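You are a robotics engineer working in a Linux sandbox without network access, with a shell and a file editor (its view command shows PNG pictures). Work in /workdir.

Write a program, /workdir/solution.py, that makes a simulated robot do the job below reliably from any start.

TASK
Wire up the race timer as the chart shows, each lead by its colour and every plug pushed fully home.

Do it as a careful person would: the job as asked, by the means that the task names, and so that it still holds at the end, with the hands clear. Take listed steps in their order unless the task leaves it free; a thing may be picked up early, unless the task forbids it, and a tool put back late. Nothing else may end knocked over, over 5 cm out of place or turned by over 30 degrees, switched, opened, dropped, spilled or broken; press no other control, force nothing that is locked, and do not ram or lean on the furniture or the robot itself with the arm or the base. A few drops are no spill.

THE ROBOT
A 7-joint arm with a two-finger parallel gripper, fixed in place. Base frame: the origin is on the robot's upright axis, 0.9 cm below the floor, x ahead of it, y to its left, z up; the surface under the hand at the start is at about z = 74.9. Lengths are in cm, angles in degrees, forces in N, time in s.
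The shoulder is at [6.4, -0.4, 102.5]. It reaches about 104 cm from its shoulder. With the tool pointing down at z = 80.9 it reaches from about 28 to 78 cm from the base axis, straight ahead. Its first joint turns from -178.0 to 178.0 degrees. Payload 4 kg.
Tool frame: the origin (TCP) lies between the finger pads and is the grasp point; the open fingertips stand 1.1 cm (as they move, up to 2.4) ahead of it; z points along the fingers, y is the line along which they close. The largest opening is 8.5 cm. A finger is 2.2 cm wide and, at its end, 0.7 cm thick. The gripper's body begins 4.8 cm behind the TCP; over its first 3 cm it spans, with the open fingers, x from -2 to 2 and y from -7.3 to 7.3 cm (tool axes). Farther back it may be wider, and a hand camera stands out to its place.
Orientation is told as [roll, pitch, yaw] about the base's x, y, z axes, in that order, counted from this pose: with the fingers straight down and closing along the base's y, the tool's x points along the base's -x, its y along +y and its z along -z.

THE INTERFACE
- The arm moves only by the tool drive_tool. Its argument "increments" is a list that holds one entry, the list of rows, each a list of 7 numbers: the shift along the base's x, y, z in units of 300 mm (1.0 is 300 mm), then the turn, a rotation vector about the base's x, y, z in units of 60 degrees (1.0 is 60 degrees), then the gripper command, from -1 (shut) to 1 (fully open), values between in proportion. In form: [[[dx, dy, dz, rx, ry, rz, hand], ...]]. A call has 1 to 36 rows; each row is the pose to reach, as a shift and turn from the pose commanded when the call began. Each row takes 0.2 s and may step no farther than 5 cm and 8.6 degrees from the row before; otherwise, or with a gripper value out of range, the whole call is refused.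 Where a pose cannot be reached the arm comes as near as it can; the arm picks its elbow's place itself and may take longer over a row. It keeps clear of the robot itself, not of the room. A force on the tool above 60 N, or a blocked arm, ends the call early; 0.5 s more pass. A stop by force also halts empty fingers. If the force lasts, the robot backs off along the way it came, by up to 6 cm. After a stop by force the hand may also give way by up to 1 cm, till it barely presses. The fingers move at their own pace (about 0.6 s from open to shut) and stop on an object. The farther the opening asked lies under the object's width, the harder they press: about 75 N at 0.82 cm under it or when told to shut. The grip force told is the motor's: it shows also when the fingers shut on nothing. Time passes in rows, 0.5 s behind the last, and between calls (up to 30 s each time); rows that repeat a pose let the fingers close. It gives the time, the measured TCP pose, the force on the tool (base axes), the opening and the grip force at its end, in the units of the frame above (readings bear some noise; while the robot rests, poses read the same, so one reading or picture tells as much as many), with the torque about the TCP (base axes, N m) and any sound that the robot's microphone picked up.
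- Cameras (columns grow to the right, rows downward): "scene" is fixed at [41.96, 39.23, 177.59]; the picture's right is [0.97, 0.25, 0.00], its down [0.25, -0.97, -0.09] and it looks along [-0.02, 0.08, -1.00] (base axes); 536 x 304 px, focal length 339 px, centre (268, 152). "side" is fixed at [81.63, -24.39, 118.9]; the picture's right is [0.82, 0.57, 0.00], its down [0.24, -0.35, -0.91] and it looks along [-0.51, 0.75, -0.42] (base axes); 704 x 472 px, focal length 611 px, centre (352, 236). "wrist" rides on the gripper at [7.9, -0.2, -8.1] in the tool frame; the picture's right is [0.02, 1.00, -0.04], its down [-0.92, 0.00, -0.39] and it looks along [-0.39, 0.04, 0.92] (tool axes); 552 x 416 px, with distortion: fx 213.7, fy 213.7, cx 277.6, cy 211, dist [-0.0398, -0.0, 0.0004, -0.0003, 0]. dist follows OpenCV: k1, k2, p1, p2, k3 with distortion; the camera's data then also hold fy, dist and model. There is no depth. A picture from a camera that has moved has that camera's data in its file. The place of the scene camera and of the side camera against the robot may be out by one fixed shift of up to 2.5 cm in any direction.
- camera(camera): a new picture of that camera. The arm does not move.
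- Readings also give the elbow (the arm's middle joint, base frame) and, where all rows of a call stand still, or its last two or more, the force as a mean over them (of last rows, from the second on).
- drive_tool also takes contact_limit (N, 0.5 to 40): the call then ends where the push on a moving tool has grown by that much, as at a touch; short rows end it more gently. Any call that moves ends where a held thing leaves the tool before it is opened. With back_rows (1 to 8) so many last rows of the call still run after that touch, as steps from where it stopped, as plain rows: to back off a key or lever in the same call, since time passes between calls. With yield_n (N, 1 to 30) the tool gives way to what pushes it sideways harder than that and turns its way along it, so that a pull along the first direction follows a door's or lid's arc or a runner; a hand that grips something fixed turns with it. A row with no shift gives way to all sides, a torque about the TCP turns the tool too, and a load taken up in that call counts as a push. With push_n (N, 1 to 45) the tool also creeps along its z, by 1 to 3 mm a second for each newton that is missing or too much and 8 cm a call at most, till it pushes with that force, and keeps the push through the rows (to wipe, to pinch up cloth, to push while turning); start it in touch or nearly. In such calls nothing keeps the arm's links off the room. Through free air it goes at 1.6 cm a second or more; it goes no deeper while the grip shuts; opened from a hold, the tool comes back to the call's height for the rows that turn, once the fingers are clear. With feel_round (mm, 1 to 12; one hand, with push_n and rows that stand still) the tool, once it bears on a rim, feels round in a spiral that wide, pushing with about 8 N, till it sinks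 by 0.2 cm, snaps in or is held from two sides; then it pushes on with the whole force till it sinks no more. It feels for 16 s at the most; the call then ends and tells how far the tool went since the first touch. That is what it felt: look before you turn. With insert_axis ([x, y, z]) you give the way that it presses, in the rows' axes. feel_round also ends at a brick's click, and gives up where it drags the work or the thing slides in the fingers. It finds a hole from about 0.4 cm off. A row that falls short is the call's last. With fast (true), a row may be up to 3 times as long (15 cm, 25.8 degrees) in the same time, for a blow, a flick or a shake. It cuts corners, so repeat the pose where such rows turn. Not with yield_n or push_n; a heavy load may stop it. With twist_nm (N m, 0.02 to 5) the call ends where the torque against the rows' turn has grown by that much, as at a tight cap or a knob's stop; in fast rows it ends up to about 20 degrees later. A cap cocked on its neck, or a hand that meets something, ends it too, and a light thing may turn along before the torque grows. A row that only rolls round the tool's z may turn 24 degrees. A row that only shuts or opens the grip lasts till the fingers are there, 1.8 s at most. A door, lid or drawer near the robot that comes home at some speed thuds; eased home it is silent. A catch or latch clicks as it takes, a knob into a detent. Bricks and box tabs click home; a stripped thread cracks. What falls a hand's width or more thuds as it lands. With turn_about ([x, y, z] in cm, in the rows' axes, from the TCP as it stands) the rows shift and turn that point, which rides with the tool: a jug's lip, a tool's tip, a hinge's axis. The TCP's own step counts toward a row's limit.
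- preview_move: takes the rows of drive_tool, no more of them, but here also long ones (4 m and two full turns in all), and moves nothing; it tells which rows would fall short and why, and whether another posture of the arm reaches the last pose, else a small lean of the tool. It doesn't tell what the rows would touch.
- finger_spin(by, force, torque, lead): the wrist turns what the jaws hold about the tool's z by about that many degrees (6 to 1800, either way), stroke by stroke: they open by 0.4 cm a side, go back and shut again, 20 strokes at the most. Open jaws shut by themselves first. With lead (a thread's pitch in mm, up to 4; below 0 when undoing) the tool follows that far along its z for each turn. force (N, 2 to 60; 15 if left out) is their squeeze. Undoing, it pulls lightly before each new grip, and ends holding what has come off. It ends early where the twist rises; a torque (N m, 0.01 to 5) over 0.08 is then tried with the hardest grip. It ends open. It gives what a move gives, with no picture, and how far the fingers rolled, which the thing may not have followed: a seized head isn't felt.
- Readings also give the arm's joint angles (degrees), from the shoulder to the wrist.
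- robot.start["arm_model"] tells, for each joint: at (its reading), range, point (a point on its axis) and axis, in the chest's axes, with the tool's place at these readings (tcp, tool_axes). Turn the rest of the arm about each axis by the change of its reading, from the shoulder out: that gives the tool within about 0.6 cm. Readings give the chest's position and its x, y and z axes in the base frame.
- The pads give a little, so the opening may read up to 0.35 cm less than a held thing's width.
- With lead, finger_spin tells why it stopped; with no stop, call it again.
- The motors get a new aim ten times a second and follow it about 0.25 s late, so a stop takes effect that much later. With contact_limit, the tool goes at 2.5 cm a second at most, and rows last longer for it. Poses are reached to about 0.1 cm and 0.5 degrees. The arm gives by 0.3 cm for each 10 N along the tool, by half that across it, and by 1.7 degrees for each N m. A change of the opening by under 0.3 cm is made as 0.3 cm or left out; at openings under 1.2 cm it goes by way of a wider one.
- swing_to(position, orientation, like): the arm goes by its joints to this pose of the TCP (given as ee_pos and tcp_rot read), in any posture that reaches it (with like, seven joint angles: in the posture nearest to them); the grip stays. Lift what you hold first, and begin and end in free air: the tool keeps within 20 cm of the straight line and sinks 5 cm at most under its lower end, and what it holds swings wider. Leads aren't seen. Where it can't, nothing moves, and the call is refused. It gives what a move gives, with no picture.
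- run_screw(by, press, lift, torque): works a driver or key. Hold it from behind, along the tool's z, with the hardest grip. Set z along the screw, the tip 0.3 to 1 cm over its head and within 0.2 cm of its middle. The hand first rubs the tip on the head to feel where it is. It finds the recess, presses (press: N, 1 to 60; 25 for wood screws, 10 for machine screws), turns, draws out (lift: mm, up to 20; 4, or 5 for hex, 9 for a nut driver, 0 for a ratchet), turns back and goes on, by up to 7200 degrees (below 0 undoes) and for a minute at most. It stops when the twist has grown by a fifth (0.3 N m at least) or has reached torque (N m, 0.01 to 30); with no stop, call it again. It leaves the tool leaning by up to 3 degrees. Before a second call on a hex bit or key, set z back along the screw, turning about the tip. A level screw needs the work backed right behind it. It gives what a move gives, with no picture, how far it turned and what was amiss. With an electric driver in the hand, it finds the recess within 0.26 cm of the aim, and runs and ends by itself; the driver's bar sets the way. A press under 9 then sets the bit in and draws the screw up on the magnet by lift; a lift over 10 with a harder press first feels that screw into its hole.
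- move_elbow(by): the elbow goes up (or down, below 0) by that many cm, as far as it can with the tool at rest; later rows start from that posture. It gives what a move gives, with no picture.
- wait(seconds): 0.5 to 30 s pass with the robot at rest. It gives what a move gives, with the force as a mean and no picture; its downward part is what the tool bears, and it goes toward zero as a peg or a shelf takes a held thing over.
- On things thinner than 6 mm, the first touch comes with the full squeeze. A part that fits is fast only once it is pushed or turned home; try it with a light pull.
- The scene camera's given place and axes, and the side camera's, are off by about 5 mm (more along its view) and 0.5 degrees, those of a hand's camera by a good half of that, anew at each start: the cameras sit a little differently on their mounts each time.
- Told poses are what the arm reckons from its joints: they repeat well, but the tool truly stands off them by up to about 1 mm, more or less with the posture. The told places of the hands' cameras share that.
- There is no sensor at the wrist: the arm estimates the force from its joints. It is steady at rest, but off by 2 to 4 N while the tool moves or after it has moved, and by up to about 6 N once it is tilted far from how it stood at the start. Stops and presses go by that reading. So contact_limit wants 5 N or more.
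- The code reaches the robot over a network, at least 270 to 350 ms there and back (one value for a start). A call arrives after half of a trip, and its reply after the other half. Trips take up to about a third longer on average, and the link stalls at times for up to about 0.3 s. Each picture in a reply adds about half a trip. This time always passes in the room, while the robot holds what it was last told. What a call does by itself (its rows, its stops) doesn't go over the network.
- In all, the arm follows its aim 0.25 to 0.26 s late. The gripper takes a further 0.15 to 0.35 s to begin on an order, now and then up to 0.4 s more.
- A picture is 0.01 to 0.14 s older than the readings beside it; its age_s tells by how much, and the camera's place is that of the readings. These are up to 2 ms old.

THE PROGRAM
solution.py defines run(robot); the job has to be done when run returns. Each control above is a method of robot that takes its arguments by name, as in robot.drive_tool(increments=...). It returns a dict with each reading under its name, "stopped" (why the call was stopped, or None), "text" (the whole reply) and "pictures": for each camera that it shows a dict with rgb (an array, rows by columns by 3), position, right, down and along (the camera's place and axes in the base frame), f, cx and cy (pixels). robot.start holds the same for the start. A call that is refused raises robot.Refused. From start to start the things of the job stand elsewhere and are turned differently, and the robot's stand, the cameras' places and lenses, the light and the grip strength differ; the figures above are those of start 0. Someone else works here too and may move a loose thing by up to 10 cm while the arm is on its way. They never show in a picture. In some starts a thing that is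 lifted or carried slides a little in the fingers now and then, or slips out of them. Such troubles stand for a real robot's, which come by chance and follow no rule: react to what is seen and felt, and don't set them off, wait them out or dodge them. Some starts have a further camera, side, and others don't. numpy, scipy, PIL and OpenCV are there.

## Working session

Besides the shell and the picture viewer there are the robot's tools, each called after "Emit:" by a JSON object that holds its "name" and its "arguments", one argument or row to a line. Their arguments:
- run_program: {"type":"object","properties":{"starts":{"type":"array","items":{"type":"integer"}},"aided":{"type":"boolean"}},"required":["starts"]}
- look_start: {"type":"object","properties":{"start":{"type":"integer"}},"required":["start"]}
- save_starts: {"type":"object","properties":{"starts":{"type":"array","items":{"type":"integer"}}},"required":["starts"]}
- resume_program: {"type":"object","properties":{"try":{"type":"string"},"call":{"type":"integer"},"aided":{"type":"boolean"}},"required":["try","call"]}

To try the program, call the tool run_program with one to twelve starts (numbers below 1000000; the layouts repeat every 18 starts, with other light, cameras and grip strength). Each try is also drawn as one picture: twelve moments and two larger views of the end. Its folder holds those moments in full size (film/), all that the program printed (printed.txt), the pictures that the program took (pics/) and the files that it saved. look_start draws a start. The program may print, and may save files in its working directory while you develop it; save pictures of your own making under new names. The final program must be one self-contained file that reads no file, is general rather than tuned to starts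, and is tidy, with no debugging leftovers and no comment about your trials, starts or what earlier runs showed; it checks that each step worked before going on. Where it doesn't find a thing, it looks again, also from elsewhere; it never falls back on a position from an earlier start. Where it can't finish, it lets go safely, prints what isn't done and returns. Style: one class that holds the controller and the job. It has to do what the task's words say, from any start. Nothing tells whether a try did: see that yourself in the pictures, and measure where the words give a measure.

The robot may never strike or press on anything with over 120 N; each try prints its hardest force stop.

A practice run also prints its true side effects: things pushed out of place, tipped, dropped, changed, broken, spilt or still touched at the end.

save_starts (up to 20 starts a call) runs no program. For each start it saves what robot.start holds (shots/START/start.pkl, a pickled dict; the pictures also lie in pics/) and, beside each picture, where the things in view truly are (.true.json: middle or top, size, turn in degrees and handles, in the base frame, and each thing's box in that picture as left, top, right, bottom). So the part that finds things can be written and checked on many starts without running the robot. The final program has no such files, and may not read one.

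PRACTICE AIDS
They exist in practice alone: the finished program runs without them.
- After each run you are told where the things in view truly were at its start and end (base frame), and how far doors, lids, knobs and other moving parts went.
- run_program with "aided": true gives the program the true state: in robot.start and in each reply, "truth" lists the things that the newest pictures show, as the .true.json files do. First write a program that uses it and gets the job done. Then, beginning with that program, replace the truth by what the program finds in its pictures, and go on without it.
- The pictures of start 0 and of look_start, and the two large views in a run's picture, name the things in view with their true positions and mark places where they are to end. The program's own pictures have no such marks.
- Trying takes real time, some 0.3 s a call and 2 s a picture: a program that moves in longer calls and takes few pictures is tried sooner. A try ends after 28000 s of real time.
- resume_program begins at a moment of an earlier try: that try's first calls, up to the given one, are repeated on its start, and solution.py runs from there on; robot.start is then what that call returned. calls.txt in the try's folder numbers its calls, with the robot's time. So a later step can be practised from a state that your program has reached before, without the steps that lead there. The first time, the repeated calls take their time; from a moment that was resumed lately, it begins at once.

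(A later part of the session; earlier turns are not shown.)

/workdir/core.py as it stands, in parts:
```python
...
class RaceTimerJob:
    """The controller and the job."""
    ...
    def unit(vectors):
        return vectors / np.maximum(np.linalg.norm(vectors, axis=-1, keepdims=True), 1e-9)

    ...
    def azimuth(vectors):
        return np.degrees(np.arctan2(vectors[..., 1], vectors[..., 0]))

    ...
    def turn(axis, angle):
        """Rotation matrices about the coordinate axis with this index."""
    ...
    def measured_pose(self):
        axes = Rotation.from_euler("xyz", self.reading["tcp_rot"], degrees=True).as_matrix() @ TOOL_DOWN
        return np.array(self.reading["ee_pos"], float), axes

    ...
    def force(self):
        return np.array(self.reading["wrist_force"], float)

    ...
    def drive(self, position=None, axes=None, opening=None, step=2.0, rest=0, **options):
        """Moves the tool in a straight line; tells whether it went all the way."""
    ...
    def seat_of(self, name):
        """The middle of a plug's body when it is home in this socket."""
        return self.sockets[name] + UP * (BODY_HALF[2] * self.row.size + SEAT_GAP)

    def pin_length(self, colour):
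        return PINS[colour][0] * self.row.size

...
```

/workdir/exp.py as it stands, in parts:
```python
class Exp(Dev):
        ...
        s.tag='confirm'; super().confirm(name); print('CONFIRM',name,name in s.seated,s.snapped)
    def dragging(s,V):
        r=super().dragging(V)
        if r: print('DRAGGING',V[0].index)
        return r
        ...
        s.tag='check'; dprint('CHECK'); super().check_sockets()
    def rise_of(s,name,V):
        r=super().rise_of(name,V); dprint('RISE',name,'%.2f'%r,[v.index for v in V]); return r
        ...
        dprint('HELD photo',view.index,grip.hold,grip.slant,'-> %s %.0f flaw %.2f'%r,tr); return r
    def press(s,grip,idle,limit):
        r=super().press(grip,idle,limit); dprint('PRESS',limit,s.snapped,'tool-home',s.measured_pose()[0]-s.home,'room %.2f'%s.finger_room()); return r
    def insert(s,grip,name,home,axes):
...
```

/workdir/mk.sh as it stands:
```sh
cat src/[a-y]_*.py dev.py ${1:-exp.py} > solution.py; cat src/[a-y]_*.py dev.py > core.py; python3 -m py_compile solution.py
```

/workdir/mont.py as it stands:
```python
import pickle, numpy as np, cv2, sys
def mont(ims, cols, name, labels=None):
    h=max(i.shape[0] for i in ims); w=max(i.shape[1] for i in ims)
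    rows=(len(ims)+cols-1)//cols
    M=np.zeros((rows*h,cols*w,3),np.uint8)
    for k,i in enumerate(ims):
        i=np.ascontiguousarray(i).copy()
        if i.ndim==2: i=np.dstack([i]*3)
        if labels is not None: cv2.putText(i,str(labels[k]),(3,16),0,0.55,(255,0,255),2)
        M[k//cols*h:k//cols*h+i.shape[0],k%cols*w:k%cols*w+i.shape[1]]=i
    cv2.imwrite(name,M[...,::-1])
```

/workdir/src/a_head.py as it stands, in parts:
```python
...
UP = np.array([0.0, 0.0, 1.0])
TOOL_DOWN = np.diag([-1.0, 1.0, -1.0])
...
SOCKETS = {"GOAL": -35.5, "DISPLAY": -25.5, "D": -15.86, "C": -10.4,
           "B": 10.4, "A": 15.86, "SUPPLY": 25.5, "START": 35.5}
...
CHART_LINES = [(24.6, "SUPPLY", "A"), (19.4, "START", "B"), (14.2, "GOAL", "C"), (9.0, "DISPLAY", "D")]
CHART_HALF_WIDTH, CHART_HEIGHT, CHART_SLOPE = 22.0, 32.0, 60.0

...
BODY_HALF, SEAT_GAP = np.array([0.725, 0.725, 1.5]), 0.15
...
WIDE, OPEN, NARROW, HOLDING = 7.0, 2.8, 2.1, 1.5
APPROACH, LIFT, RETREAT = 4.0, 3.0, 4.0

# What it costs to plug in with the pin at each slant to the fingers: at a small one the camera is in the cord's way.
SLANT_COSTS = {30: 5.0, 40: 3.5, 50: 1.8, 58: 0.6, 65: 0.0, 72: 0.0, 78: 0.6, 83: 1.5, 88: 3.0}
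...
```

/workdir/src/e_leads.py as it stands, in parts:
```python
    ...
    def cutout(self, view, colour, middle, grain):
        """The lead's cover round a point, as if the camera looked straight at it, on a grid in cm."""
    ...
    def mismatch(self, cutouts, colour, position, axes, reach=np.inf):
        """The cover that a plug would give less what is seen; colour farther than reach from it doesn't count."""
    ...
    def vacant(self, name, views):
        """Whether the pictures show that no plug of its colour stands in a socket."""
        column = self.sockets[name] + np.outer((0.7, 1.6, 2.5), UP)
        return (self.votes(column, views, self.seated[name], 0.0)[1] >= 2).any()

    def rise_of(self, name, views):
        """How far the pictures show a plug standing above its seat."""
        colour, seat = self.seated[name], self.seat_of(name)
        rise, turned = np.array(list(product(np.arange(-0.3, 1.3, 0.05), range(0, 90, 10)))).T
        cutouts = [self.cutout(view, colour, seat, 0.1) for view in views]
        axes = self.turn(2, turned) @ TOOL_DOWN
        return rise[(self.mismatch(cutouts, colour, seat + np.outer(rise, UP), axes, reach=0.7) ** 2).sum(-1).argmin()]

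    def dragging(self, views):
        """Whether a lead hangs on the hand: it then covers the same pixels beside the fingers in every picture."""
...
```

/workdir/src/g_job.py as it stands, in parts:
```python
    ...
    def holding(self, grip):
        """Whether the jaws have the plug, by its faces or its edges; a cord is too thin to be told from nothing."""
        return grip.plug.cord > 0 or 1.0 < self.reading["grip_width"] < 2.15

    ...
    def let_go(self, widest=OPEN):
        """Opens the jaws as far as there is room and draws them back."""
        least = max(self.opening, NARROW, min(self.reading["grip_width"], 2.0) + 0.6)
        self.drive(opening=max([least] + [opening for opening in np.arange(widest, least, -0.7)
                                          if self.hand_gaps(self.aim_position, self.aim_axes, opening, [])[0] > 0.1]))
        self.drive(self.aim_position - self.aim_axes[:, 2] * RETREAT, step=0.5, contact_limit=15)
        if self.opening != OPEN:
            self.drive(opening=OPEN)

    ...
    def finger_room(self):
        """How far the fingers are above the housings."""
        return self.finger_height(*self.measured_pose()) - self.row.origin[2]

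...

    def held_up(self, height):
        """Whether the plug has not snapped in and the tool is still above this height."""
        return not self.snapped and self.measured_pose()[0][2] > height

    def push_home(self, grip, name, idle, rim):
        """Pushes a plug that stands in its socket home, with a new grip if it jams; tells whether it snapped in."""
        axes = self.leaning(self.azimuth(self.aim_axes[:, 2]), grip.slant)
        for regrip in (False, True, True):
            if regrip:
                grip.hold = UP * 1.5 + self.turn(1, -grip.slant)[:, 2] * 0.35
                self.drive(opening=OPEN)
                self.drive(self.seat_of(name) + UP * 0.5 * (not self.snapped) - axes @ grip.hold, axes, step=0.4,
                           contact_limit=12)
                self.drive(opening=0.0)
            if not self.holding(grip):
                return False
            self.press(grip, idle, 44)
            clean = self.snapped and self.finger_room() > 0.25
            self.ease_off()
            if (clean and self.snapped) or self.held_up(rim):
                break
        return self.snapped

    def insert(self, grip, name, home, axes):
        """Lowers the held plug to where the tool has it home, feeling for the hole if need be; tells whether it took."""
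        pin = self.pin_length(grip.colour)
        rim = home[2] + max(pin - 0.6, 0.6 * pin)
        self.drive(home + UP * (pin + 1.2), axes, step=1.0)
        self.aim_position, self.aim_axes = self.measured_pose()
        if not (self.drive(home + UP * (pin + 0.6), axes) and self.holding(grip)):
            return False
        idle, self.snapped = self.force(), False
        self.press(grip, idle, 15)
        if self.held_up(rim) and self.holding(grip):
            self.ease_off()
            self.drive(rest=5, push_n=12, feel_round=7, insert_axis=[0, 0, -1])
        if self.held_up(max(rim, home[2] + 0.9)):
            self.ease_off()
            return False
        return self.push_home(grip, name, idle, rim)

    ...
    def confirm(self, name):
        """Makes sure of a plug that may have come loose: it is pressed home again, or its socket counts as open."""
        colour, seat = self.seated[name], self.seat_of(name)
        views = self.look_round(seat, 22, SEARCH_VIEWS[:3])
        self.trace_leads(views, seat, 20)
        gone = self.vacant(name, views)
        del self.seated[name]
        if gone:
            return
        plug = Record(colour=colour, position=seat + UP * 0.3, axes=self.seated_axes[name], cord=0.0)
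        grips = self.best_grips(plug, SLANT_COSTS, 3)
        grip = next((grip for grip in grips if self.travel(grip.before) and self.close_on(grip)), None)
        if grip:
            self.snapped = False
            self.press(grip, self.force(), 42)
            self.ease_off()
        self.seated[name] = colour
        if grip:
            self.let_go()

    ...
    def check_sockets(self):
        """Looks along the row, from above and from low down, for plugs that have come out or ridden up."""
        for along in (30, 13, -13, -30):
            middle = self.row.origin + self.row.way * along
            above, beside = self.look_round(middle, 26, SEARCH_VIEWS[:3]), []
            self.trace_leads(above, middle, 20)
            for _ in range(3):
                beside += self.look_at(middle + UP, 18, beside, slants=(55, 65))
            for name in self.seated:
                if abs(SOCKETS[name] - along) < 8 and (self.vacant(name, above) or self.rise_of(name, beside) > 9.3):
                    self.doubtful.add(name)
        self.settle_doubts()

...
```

View /workdir/v/a.png

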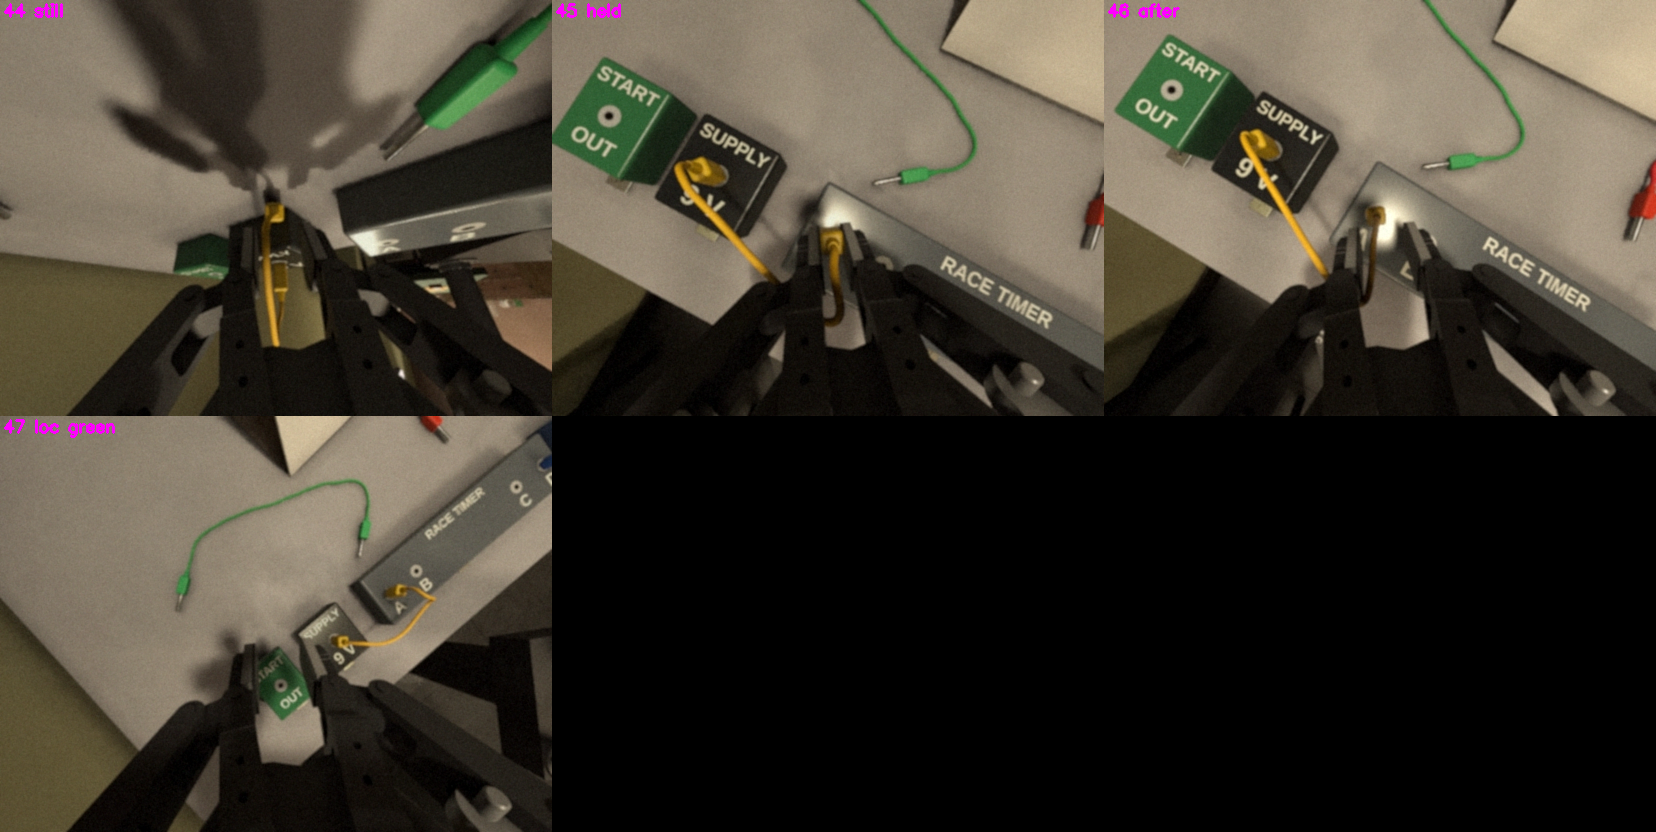

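```bash
cd /workdir && cat > t30.py <<'E'
import re,glob,numpy as np,sys
np.set_printoptions(precision=1,suppress=True)
allv=[]
for d in sorted(glob.glob(sys.argv[1])):
    try: L=open(d+'/dev.txt').read().split('\n')
    except: continue
    slant=None
    for i,l in enumerate(L):
        if l.startswith('HELD'): slant=l.split(']')[1].split()[0]
        if l.startswith('INSERT True'):
            k=i+1
            while "'contact_limit': 15" not in L[k]: k+=1
            F=lambda l:np.array(eval(re.search(r' F (\[.*?\])',l).group(1)))
            df=F(L[k])-F(L[k-1]); a=k
            while not L[a].startswith('AFTER'): a+=1
            nxt=[x for x in L[a:a+8] if ' swing ' in x][:3]
            mx=max([np.linalg.norm(F(x)) for x in nxt] or [0])
            st=any('stopped' in x or 'heard' in x for x in nxt+[L[k]])
            allv.append((float(slant),np.linalg.norm(df)))
            if np.linalg.norm(df)>6.5 or st or mx>7: print(d,k+1,L[a].split()[1],'slant',slant,df,'%.1f'%np.linalg.norm(df),'next %.1f'%mx,st,re.findall("'(?:stopped|heard)': '([^']{0,55})",' '.join(nxt+[L[k]])))
allv=np.array(allv); print(len(allv),np.percentile(allv[:,1],[50,90,95,99])); print(np.unique(allv[:,0],return_counts=True))
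E
python3 t30.py 'runs/01[0-4]_*'; grep -h "passed its limit" runs/01[1-4]_*/dev.txt | wc -l;  grep -n "passed its limit\|blocked" runs/01[1-4]_*/dev.txt | cut -c1-220
```

```text
runs/011_start9 213 D slant 78.0 [-0.4  3.4  0.3] 3.4 next 7.2 False []
runs/013_start42 598 GOAL slant 88.0 [ 1.3  1.3 -2.5] 3.1 next 8.2 False []
runs/013_start50 600 C slant 72.0 [ 0.8 -0.6 -2.2] 2.4 next 16.1 True ['the arm was blocked']
runs/014_start56 292 A slant 30.0 [ 5.3 10.9 -6.4] 13.7 next 1.8 True ['the force on the tool passed its limit at 75 N (the rea']
runs/014_start58 116 A slant 78.0 [-0.8 -0.2 -1.4] 1.6 next 7.8 False []
runs/014_start58 295 SUPPLY slant 83.0 [1.4 1.5 0.9] 2.2 next 10.6 False []
runs/014_start58 355 DISPLAY slant 78.0 [-0.7 -1.4 -2.2] 2.7 next 9.5 False []
runs/014_start58 474 GOAL slant 78.0 [ 0.8 -1.4 -1.1] 2.0 next 9.2 False []
runs/014_start58 536 C slant 72.0 [-0.7 -2.8 -1.1] 3.1 next 8.8 False []
runs/014_start58 641 B slant 78.0 [ 0.2 -0.8 -2.1] 2.3 next 11.3 False []
288 [1.9 3.2 3.6 4.4]
(array([30., 40., 50., 58., 65., 72., 78., 83., 88.]), array([10, 11, 10, 15, 58, 49, 75, 49, 11]))
4
runs/011_start4/dev.txt:176:  #143 drive t 319.3 [23.42, 51.13, 81.37] F [3.7, -3.5, -1.0] g 1.43 q [39, 55, -4, 111, -92, 57, 165]   {'stopped': 'stopped in row 1: the arm was blocked', 'stops so far': 1}
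runs/011_start4/dev.txt:186:  #153 drive t 330.2 [23.42, 51.08, 81.13] F [3.1, -2.4, -0.6] g 1.43 q [37, 59, -4, 110, -92, 62, 171]   {'stopped': 'stopped in row 1: the arm was blocked', 'stops so far': 2}
runs/011_start4/dev.txt:219:  #182 drive t 378.3 [23.32, 50.86, 81.17] F [1.0, -1.2, 0.4] g 1.43 q [42, 59, 4, 113, -99, 70, 175]   {'stopped': 'stopped in row 1: the arm was blocked', 'stops so far': 3}
runs/011_start6/dev.txt:228:  #181 drive t 392.9 [13.83, 55.0, 80.56] F [2.8, 2.0, 3.0] g 1.52 q [57, 81, -7, 126, 41, -105, 23]   {'stopped': 'stopped in row 1: the force on the tool passed its limit at 63 N (the readin
runs/011_start6/dev.txt:249:  #201 drive t 415.6 [13.97, 55.51, 80.45] F [0.8, -2.1, 4.8] g 1.52 q [50, 79, -11, 124, 48, -94, 25]   {'stopped': 'stopped in row 1: the force on the tool passed its limit at 66 N (the read
runs/013_start50/dev.txt:607:  #467 swing t 888.7 [52.65, 25.2, 83.89] F [-11.2, -3.7, -10.9] g 2.8 q [42, 36, -2, 122, -69, -29, -46] dq 17  {'stopped': 'the arm was blocked', 'stops so far': 1}
runs/014_start56/dev.txt:296:  #226 swing t 507.9 [26.81, 44.89, 86.69] F [0.6, -1.0, 1.4] g 2.75 q [63, 25, -2, 125, 8, -1, -6] dq 22  {'stopped': 'the force on the tool passed its limit at 75 N (the readings are from a
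runs/014_start58/dev.txt:193:  #146 drive t 391.6 [22.41, 61.3, 77.3] F [4.2, -0.8, -2.8] g 0.55 q [69, 71, 0, 36, -13, 85, -72]   {'stopped': 'stopped in row 4: the arm was blocked (hand on something outside)', 'stops s
runs/014_start63/dev.txt:652:  #497 drive t 1094.3 [14.91, 57.57, 79.96] F [-1.4, -0.9, -1.4] g 1.47 q [92, 76, -23, 111, -53, -104, 8]   {'stopped': 'stopped in row 1: the arm was blocked', 'stops so far': 1}
runs/014_start71/dev.txt:259:  #210 drive t 405.4 [1.7, 56.76, 80.51] F [1.4, -7.2, -2.4] g 1.44 q [82, 76, -4, 130, 19, -106, 13]   {'stopped': 'stopped in row 1: the arm was blocked', 'stops so far': 1}
runs/014_start71/dev.txt:290:  #237 drive t 437.9 [1.62, 57.17, 80.66] F [2.2, -2.0, -6.4] g 1.44 q [81, 69, -5, 132, 17, -94, 12]   {'stopped': 'stopped in row 1: the arm was blocked', 'stops so far': 2}
runs/014_start71/dev.txt:331:  #272 drive t 480.7 [1.62, 57.01, 80.88] F [1.1, -2.1, -6.6] g 1.48 q [80, 68, -7, 133, 17, -92, 13]   {'stopped': 'stopped in row 2: the arm was blocked', 'stops so far': 3}
runs/014_start71/dev.txt:525:  #426 drive t 752.2 [9.83, 51.21, 81.06] F [-0.2, -2.2, -7.5] g 1.44 q [51, 56, -7, 127, 64, -58, 6]   {'stopped': 'stopped in row 1: the force on the tool passed its limit at 61 N (the read
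```

```bash
cd /workdir && sed -n 220,228p runs/014_start56/calls.txt | cut -c1-150; cat > x4.py <<'E'
def run(robot):
    j=RaceTimerJob.__new__(RaceTimerJob); j.robot=robot; j.reading=robot.start; j.aim_position,j.aim_axes=j.measured_pose(); j.opening=2.8; j.snapped=False; j.seated={}; j.doubtful=set()
    p0,a0=j.measured_pose(); H=j.turn(2,j.azimuth(a0[:,2])); idle=j.force(); n=[0]
    def show(tag='',pic=False):
        p,a=j.measured_pose()
        if pic:
            robot.camera(camera='wrist'); robot.camera(camera='scene')
        print(tag,'pos',(p-p0)@H,'F',(j.force()-idle)@H,(j.reading['stopped'] or '')[:60],j.reading.get('heard'))
    z=a0[:,2]
    for k in range(4):
        ok=j.drive(j.aim_position-z*4,step=.5,contact_limit=8); show('back',True)
        pull=j.force()-idle
        if np.linalg.norm(pull)>6.5 or not ok:
            j.drive(j.aim_position+j.unit(pull*[1,1,0])*2.5,step=.5,contact_limit=15); show('give',True)
E
./mk.sh x4.py
```

```text
220 498.5 s drive_tool
221 499.6 s drive_tool
222 500.6 s drive_tool
223 502.9 s drive_tool
224 505.5 s drive_tool
225 505.8 s camera
226 507.9 s swing_to
227 509.1 s swing_to
228 511.3 s swing_to
```

Emit:
{"name": "resume_program", "arguments": {
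  "try": "014_start56",
  "call": 223,
  "aided": true
}}

```text
start 56: the program ran to its end; ended at 524 s after 21 calls; force stops 0; side effects: none; picture: runs/017_start56/film.png
truly, at the start (base frame, cm): yellow timer lead middle [39.9, 65.6, 74.6]; yellow plug middle [33.5, 65.6, 75.0], turned -23.0 degrees; yellow plug middle [37.9, 59.7, 75.0], turned -89.0 degrees; green timer lead middle [43.0, 61.5, 74.6]; green plug middle [32.3, 78.4, 75.0], turned -113.0 degrees; green plug middle [37.0, 49.1, 75.0], turned -109.0 degrees; red timer lead middle [68.4, 27.8, 74.6]; red plug middle [69.1, 10.9, 75.0], turned -68.0 degrees; red plug middle [53.2, 34.9, 75.0], turned -50.0 degrees; blue timer lead middle [58.8, 27.2, 74.6]; blue plug middle [56.4, 20.9, 75.0], turned -85.0 degrees; blue plug middle [50.7, 28.7, 75.0], turned -53.0 degrees
truly, at the end (base frame, cm): yellow timer lead middle [25.3, 50.5, 84.3]; yellow plug middle [21.9, 57.0, 79.7], turned -4.0 degrees; yellow plug middle [27.5, 48.1, 79.8], turned 69.0 degrees; green timer lead middle [43.0, 61.5, 74.6]; green plug middle [32.3, 78.4, 75.0], turned -113.0 degrees; green plug middle [37.0, 49.1, 75.0], turned -109.0 degrees; red timer lead middle [68.4, 27.8, 74.6]; red plug middle [69.1, 10.9, 75.0], turned -68.0 degrees; red plug middle [53.2, 34.9, 75.0], turned -50.0 degrees; blue timer lead middle [46.1, 18.0, 85.6]; blue plug middle [48.4, 13.5, 79.5], turned -121.0 degrees; blue plug middle [43.0, 22.5, 79.5], turned -139.0 degrees; wiring chart middle [68.9, 48.0, 88.0], turned -53.0 degrees
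back pos [-1.44 -0.13  2.2 ] F [ 5.   -1.99 -2.5 ] stopped in row 9: the force on the tool changed by as much a None
give pos [ 0.56 -0.9   2.13] F [-1.46  0.21 -1.2 ]  None
back pos [-0.34 -1.05  3.82] F [ 0.   -2.02 -3.1 ] stopped in row 7: the force on the tool changed by as much a None
give pos [-0.2  -2.71  3.56] F [ 0.68  7.39 -4.8 ]  None
back pos [-0.47 -2.6   4.08] F [ 2.72  0.15 -3.3 ] stopped in row 4: the force on the tool changed by as much a None
give pos [ 1.5  -2.59  3.95] F [-5.39 -0.71 -0.9 ]  None
back pos [-0.13 -2.62  7.54] F [-0.92 -1.83 -1.9 ]  None
```

```bash
cd /workdir && ls runs/017_start56/pics | head -40; cat > t31.py <<'E'
import glob,sys,numpy as np,cv2
from PIL import Image
from mont import mont
d=sys.argv[1]
W=sorted(glob.glob(d+'/pics/*wrist.png'))[-int(sys.argv[2]):]
mont([np.array(Image.open(w).convert('RGB'))[100:400,20:400] for w in W],4,'v/a.png',[w.split('/')[-1] for w in W])
E
python3 t31.py runs/017_start56 7
```

```text
267_wrist.json
267_wrist.png
268_scene.json
268_scene.png
270_wrist.json
270_wrist.png
271_scene.json
271_scene.png
273_wrist.json
273_wrist.png
274_scene.json
274_scene.png
276_wrist.json
276_wrist.png
277_scene.json
277_scene.png
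279_wrist.json
279_wrist.png
280_scene.json
280_scene.png
282_wrist.json
282_wrist.png
283_scene.json
283_scene.png
285_wrist.json
285_wrist.png
286_scene.json
286_scene.png
```

View /workdir/v/a.png

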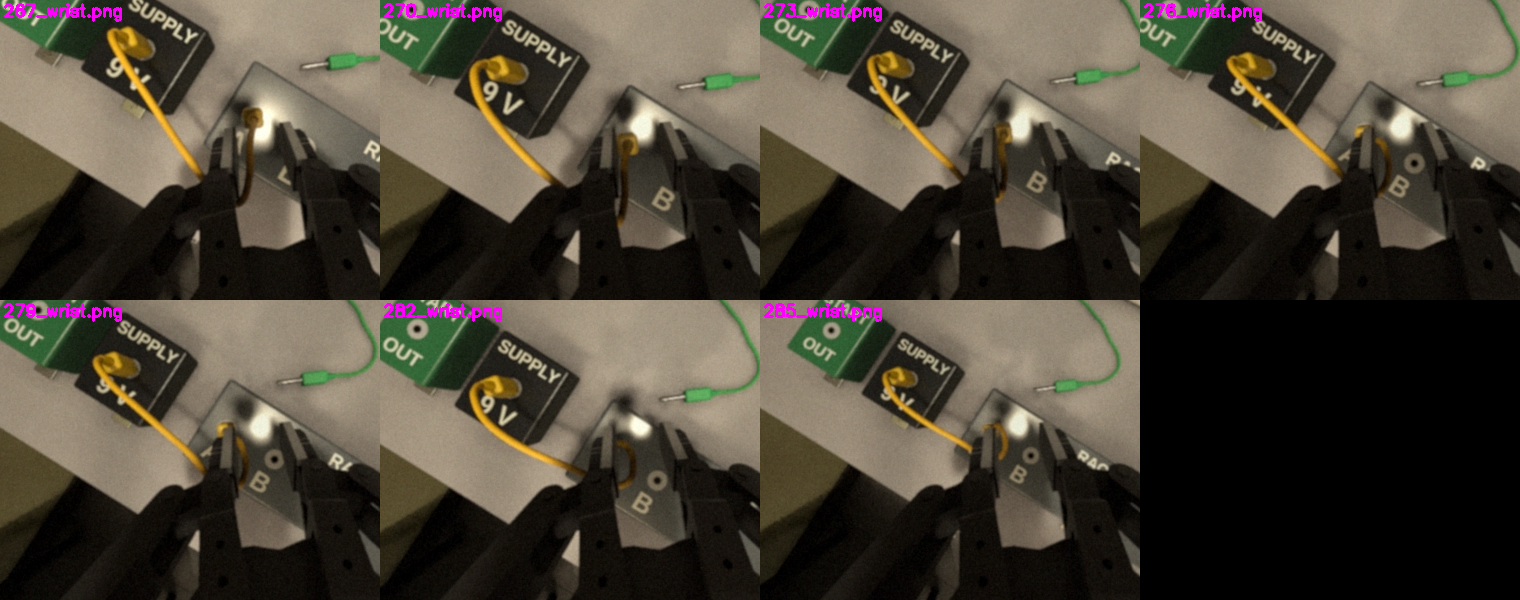

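```bash
cd /workdir && python3 - <<'E'
s=open('x4.py').read()
s=s.replace("j.unit(pull*[1,1,0])*2.5","a0@[2.5,0,1.0]").replace("if np.linalg.norm(pull)>6.5 or not ok:","if not ok:")
open('x4.py','w').write(s)
E
./mk.sh x4.py
```

```text
(no output)
```

Emit:
{"name": "resume_program", "arguments": {
  "try": "014_start56",
  "call": 223,
  "aided": true
}}

```text
start 56: the program ran to its end; ended at 520 s after 15 calls; force stops 0; side effects: none; picture: runs/018_start56/film.png
truly, at the start (base frame, cm): yellow timer lead middle [39.9, 65.6, 74.6]; yellow plug middle [33.5, 65.6, 75.0], turned -23.0 degrees; yellow plug middle [37.9, 59.7, 75.0], turned -89.0 degrees; green timer lead middle [43.0, 61.5, 74.6]; green plug middle [32.3, 78.4, 75.0], turned -113.0 degrees; green plug middle [37.0, 49.1, 75.0], turned -109.0 degrees; red timer lead middle [68.4, 27.8, 74.6]; red plug middle [69.1, 10.9, 75.0], turned -68.0 degrees; red plug middle [53.2, 34.9, 75.0], turned -50.0 degrees; blue timer lead middle [58.8, 27.2, 74.6]; blue plug middle [56.4, 20.9, 75.0], turned -85.0 degrees; blue plug middle [50.7, 28.7, 75.0], turned -53.0 degrees
truly, at the end (base frame, cm): yellow timer lead middle [23.7, 49.9, 83.7]; yellow plug middle [21.9, 56.9, 79.7], turned -4.0 degrees; yellow plug middle [27.3, 48.0, 79.7], turned 68.0 degrees; green timer lead middle [43.0, 61.5, 74.6]; green plug middle [32.3, 78.4, 75.0], turned -113.0 degrees; green plug middle [37.0, 49.1, 75.0], turned -109.0 degrees; red timer lead middle [68.4, 27.8, 74.6]; red plug middle [69.1, 10.9, 75.0], turned -68.0 degrees; red plug middle [53.2, 34.9, 75.0], turned -50.0 degrees; blue timer lead middle [46.1, 18.0, 85.6]; blue plug middle [48.4, 13.5, 79.5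], turned -121.0 degrees; blue plug middle [43.0, 22.5, 79.5], turned -139.0 degrees; wiring chart middle [68.9, 48.0, 88.0], turned -53.0 degrees
back pos [-1.47 -0.12  2.16] F [ 5.03 -1.77 -2.4 ] stopped in row 9: the force on the tool changed by as much a None
give pos [ 0.97 -0.17  2.52] F [-0.71 -2.4  -2.4 ]  None
back pos [-1.04 -0.21  5.97] F [ 1.03 -3.35 -1.9 ]  None
back pos [-3.04 -0.17  9.41] F [ 0.15 -2.72 -2.6 ]  None
back pos [-5.08 -0.17 12.91] F [ 0.13 -2.94 -2.8 ]  None
```

```bash
cd /workdir && cp -r src old/src4 && python3 - <<'E'
p='src/g_job.py'; s=open(p).read()
def rep(a,b):
    global s
    assert s.count(a)==1,a
    s=s.replace(a,b)
rep('''        """Opens the jaws as far as there is room and draws them back."""''','''        """Opens the jaws as far as there is room and draws them back, stepping aside if a cord catches on a finger."""''')
rep('''        self.drive(self.aim_position - self.aim_axes[:, 2] * RETREAT, step=0.5, contact_limit=15)
''','''        for _ in range(4):
            if self.drive(self.aim_position - self.aim_axes[:, 2] * RETREAT, step=0.5, contact_limit=8):
                break
            self.drive(self.aim_position + self.aim_axes @ [2.5, 0.0, 1.0], step=0.5, contact_limit=12)
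''')
a=s.index('    def press('); b=s.index('    def held_up(')
s=s[:a]+'''    def press(self, grip, axes, idle, limit):
        """Pushes down step by step, up to a force or until the plug has snapped in and bears.

        The tool gives way sideways, but it is steered to keep these axes, as a tilted plug jams.
        """
        for _ in range(20):
            (position, bent), force, snapped = self.measured_pose(), self.force() - idle, self.snapped
            needed = 20.0 if snapped else limit
            sideways = force * [0.02, 0.02, 0.0] * (force[2] > 6.0)
            self.drive(self.aim_position + sideways - UP * np.clip(0.035 * (needed + 3 - force[2]), 0.12, 0.5),
                       axes @ bent.T @ self.aim_axes)
            push = self.force()[2] - idle[2]
            stalled = force[2] > max(push, 37.0) and self.measured_pose()[0][2] > position[2] - 0.03
            if snapped == self.snapped and (push > needed or stalled):
                break
            if self.finger_room() < -0.05 or not self.holding(grip):
                break

    def ease_off(self):
        """Takes the push off without pulling."""
        position, axes = self.measured_pose()
        self.drive(position - UP * 0.1, axes)

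    def feel_for_hole(self, grip, axes):
        """Rubs the pin round till it sinks, then sets the tool back to these axes about the pin's tip."""
        tip = grip.hold - axes.T @ UP * (BODY_HALF[2] + self.pin_length(grip.colour))
        self.drive(rest=5, push_n=12, feel_round=7, insert_axis=[0, 0, -1])
        self.drive(self.aim_position + (self.aim_axes - axes) @ tip - UP * 0.3, axes)

'''+s[b:]
rep("self.press(grip, idle, 44)","self.press(grip, axes, idle, FULL_PUSH)")
rep("self.press(grip, idle, 15)","self.press(grip, axes, idle, LIGHT_PUSH)")
rep("self.press(grip, self.force(), 42)","self.press(grip, grip.axes, self.force(), FULL_PUSH)")
rep('''            self.drive(rest=5, push_n=12, feel_round=7, insert_axis=[0, 0, -1])
        if self.held_up(max''','''            self.feel_for_hole(grip, axes)
        if self.held_up(max''')
rep('''                if abs(SOCKETS[name] - along) < 8 and (self.vacant(name, above) or self.rise_of(name, beside) > 9.3):
''','''                if abs(SOCKETS[name] - along) < 8 and (self.vacant(name, above) or self.ridden_up(name, beside)):
''')
open(p,'w').write(s)
p='src/e_leads.py'; s=open(p).read()
a=s.index('    def rise_of('); b=s.index('    def dragging(')
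s=s[:a]+'''    def rise_of(self, name, views):
        """How far the pictures show a plug's body standing above its socket."""
        colour, seat = self.seated[name], self.seat_of(name)
        rise, turned = np.array(list(product(np.arange(-0.3, 1.3, 0.05), range(0, 90, 10)))).T
        cutouts = [self.cutout(view, colour, seat, 0.1) for view in views]
        misfits = self.mismatch(cutouts, colour, seat + np.outer(rise, UP), self.turn(2, turned) @ TOOL_DOWN, reach=0.7)
        return SEAT_GAP + rise[(misfits ** 2).sum(-1).argmin()]

'''+s[b:]
open(p,'w').write(s)
p='src/g_job.py'; s=open(p).read()
rep('''            for name in self.seated:
                if abs(SOCKETS[name] - along) < 8 and (self.vacant(name, above) or self.ridden_up(name, beside)):
                    self.doubtful.add(name)
''','''            for name in (name for name in self.seated if abs(SOCKETS[name] - along) < 8):
                if self.vacant(name, above) or (beside and self.rise_of(name, beside) > 0.28):
                    self.doubtful.add(name)
''')
open(p,'w').write(s)
p='src/a_head.py'; s=open(p).read()
rep("APPROACH, LIFT, RETREAT = 4.0, 3.0, 4.0\n","APPROACH, LIFT, RETREAT = 4.0, 3.0, 4.0\nLIGHT_PUSH, FULL_PUSH = 15.0, 44.0\n")
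rep("CHART_HALF_WIDTH, CHART_HEIGHT, CHART_SLOPE = 22.0, 32.0, 60.0","CHART_HALF_WIDTH, CHART_SLOPE = 22.0, 60.0")
open(p,'w').write(s)
p='exp.py'; s=open(p).read()
rep("def press(s,grip,idle,limit):\n        r=super().press(grip,idle,limit)","def press(s,grip,axes,idle,limit):\n        r=super().press(grip,axes,idle,limit)")
open(p,'w').write(s)
E
./mk.sh; sed -n 186,200p runs/014_start58/dev.txt | cut -c1-250
```

```text
CORDPULL socket None cost 8.2/16.1 slant -50 hold [-0.38  0.    1.18] open 2.8 toolz [-0.27  0.11 -0.96] -> at [11.   16.16  3.57] head -44 legs 3
CHOSEN pull socket None cost 8.2/47.1 slant -50 hold [-0.38  0.    1.18] open 2.8 toolz [-0.27  0.11 -0.96] -> at [11.   16.16  3.57] head -44 legs 3
  #142 swing t 382.6 [24.72, 65.37, 110.57] F [1.4, -1.4, -1.4] g 2.75 q [68, 46, 0, 30, -13, 91, -72] dq 0  
  #143 swing t 384.7 [23.66, 62.73, 81.21] F [0.0, -1.1, -3.6] g 2.75 q [68, 71, 0, 29, -13, 91, -72] dq 0  
  #144 drive t 387.8 [22.48, 62.29, 77.15] F [2.1, -1.2, -0.6] g 2.75 q [69, 71, 0, 36, -13, 84, -71]  {'contact_limit': 9} 
  #145 drive t 389.4 [22.44, 61.3, 77.28] F [3.0, -20.2, 7.2] g 0.55 q [69, 71, 0, 36, -13, 86, -71]   
TAKE True
  #146 drive t 391.6 [22.41, 61.3, 77.3] F [4.2, -0.8, -2.8] g 0.55 q [69, 71, 0, 36, -13, 85, -72]   {'stopped': 'stopped in row 4: the arm was blocked (hand on something outside)', 'stops so far': 1}
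  #147 swing t 393.9 [27.08, 61.9, 82.96] F [1.8, 0.3, -2.2] g 0.28 q [76, 62, 0, 44, 11, 78, -89] dq 0  {'stops so far': 1}
  #148 swing t 395.9 [28.33, 61.66, 83.15] F [4.0, 1.2, -3.0] g 0.28 q [83, 60, 1, 53, 27, 72, -101] dq 1  {'stops so far': 1}
  #149 swing t 397.7 [29.24, 61.42, 82.9] F [3.6, 2.8, -4.1] g 0.28 q [88, 60, 2, 64, 44, 65, -112] dq 2  {'stops so far': 1}
CARRY True
LAYDOWN
  #150 drive t 400.2 [29.26, 61.39, 79.85] F [4.2, 1.7, -3.5] g 0.28 q [88, 62, 2, 64, 44, 62, -114]  {'contact_limit': 8} {'stops so far': 1}
  #151 drive t 402.1 [29.27, 61.4, 79.89] F [4.3, 1.7, -3.3] g 7.05 q [88, 62, 2, 64, 44, 62, -114]   {'stops so far': 1}
```

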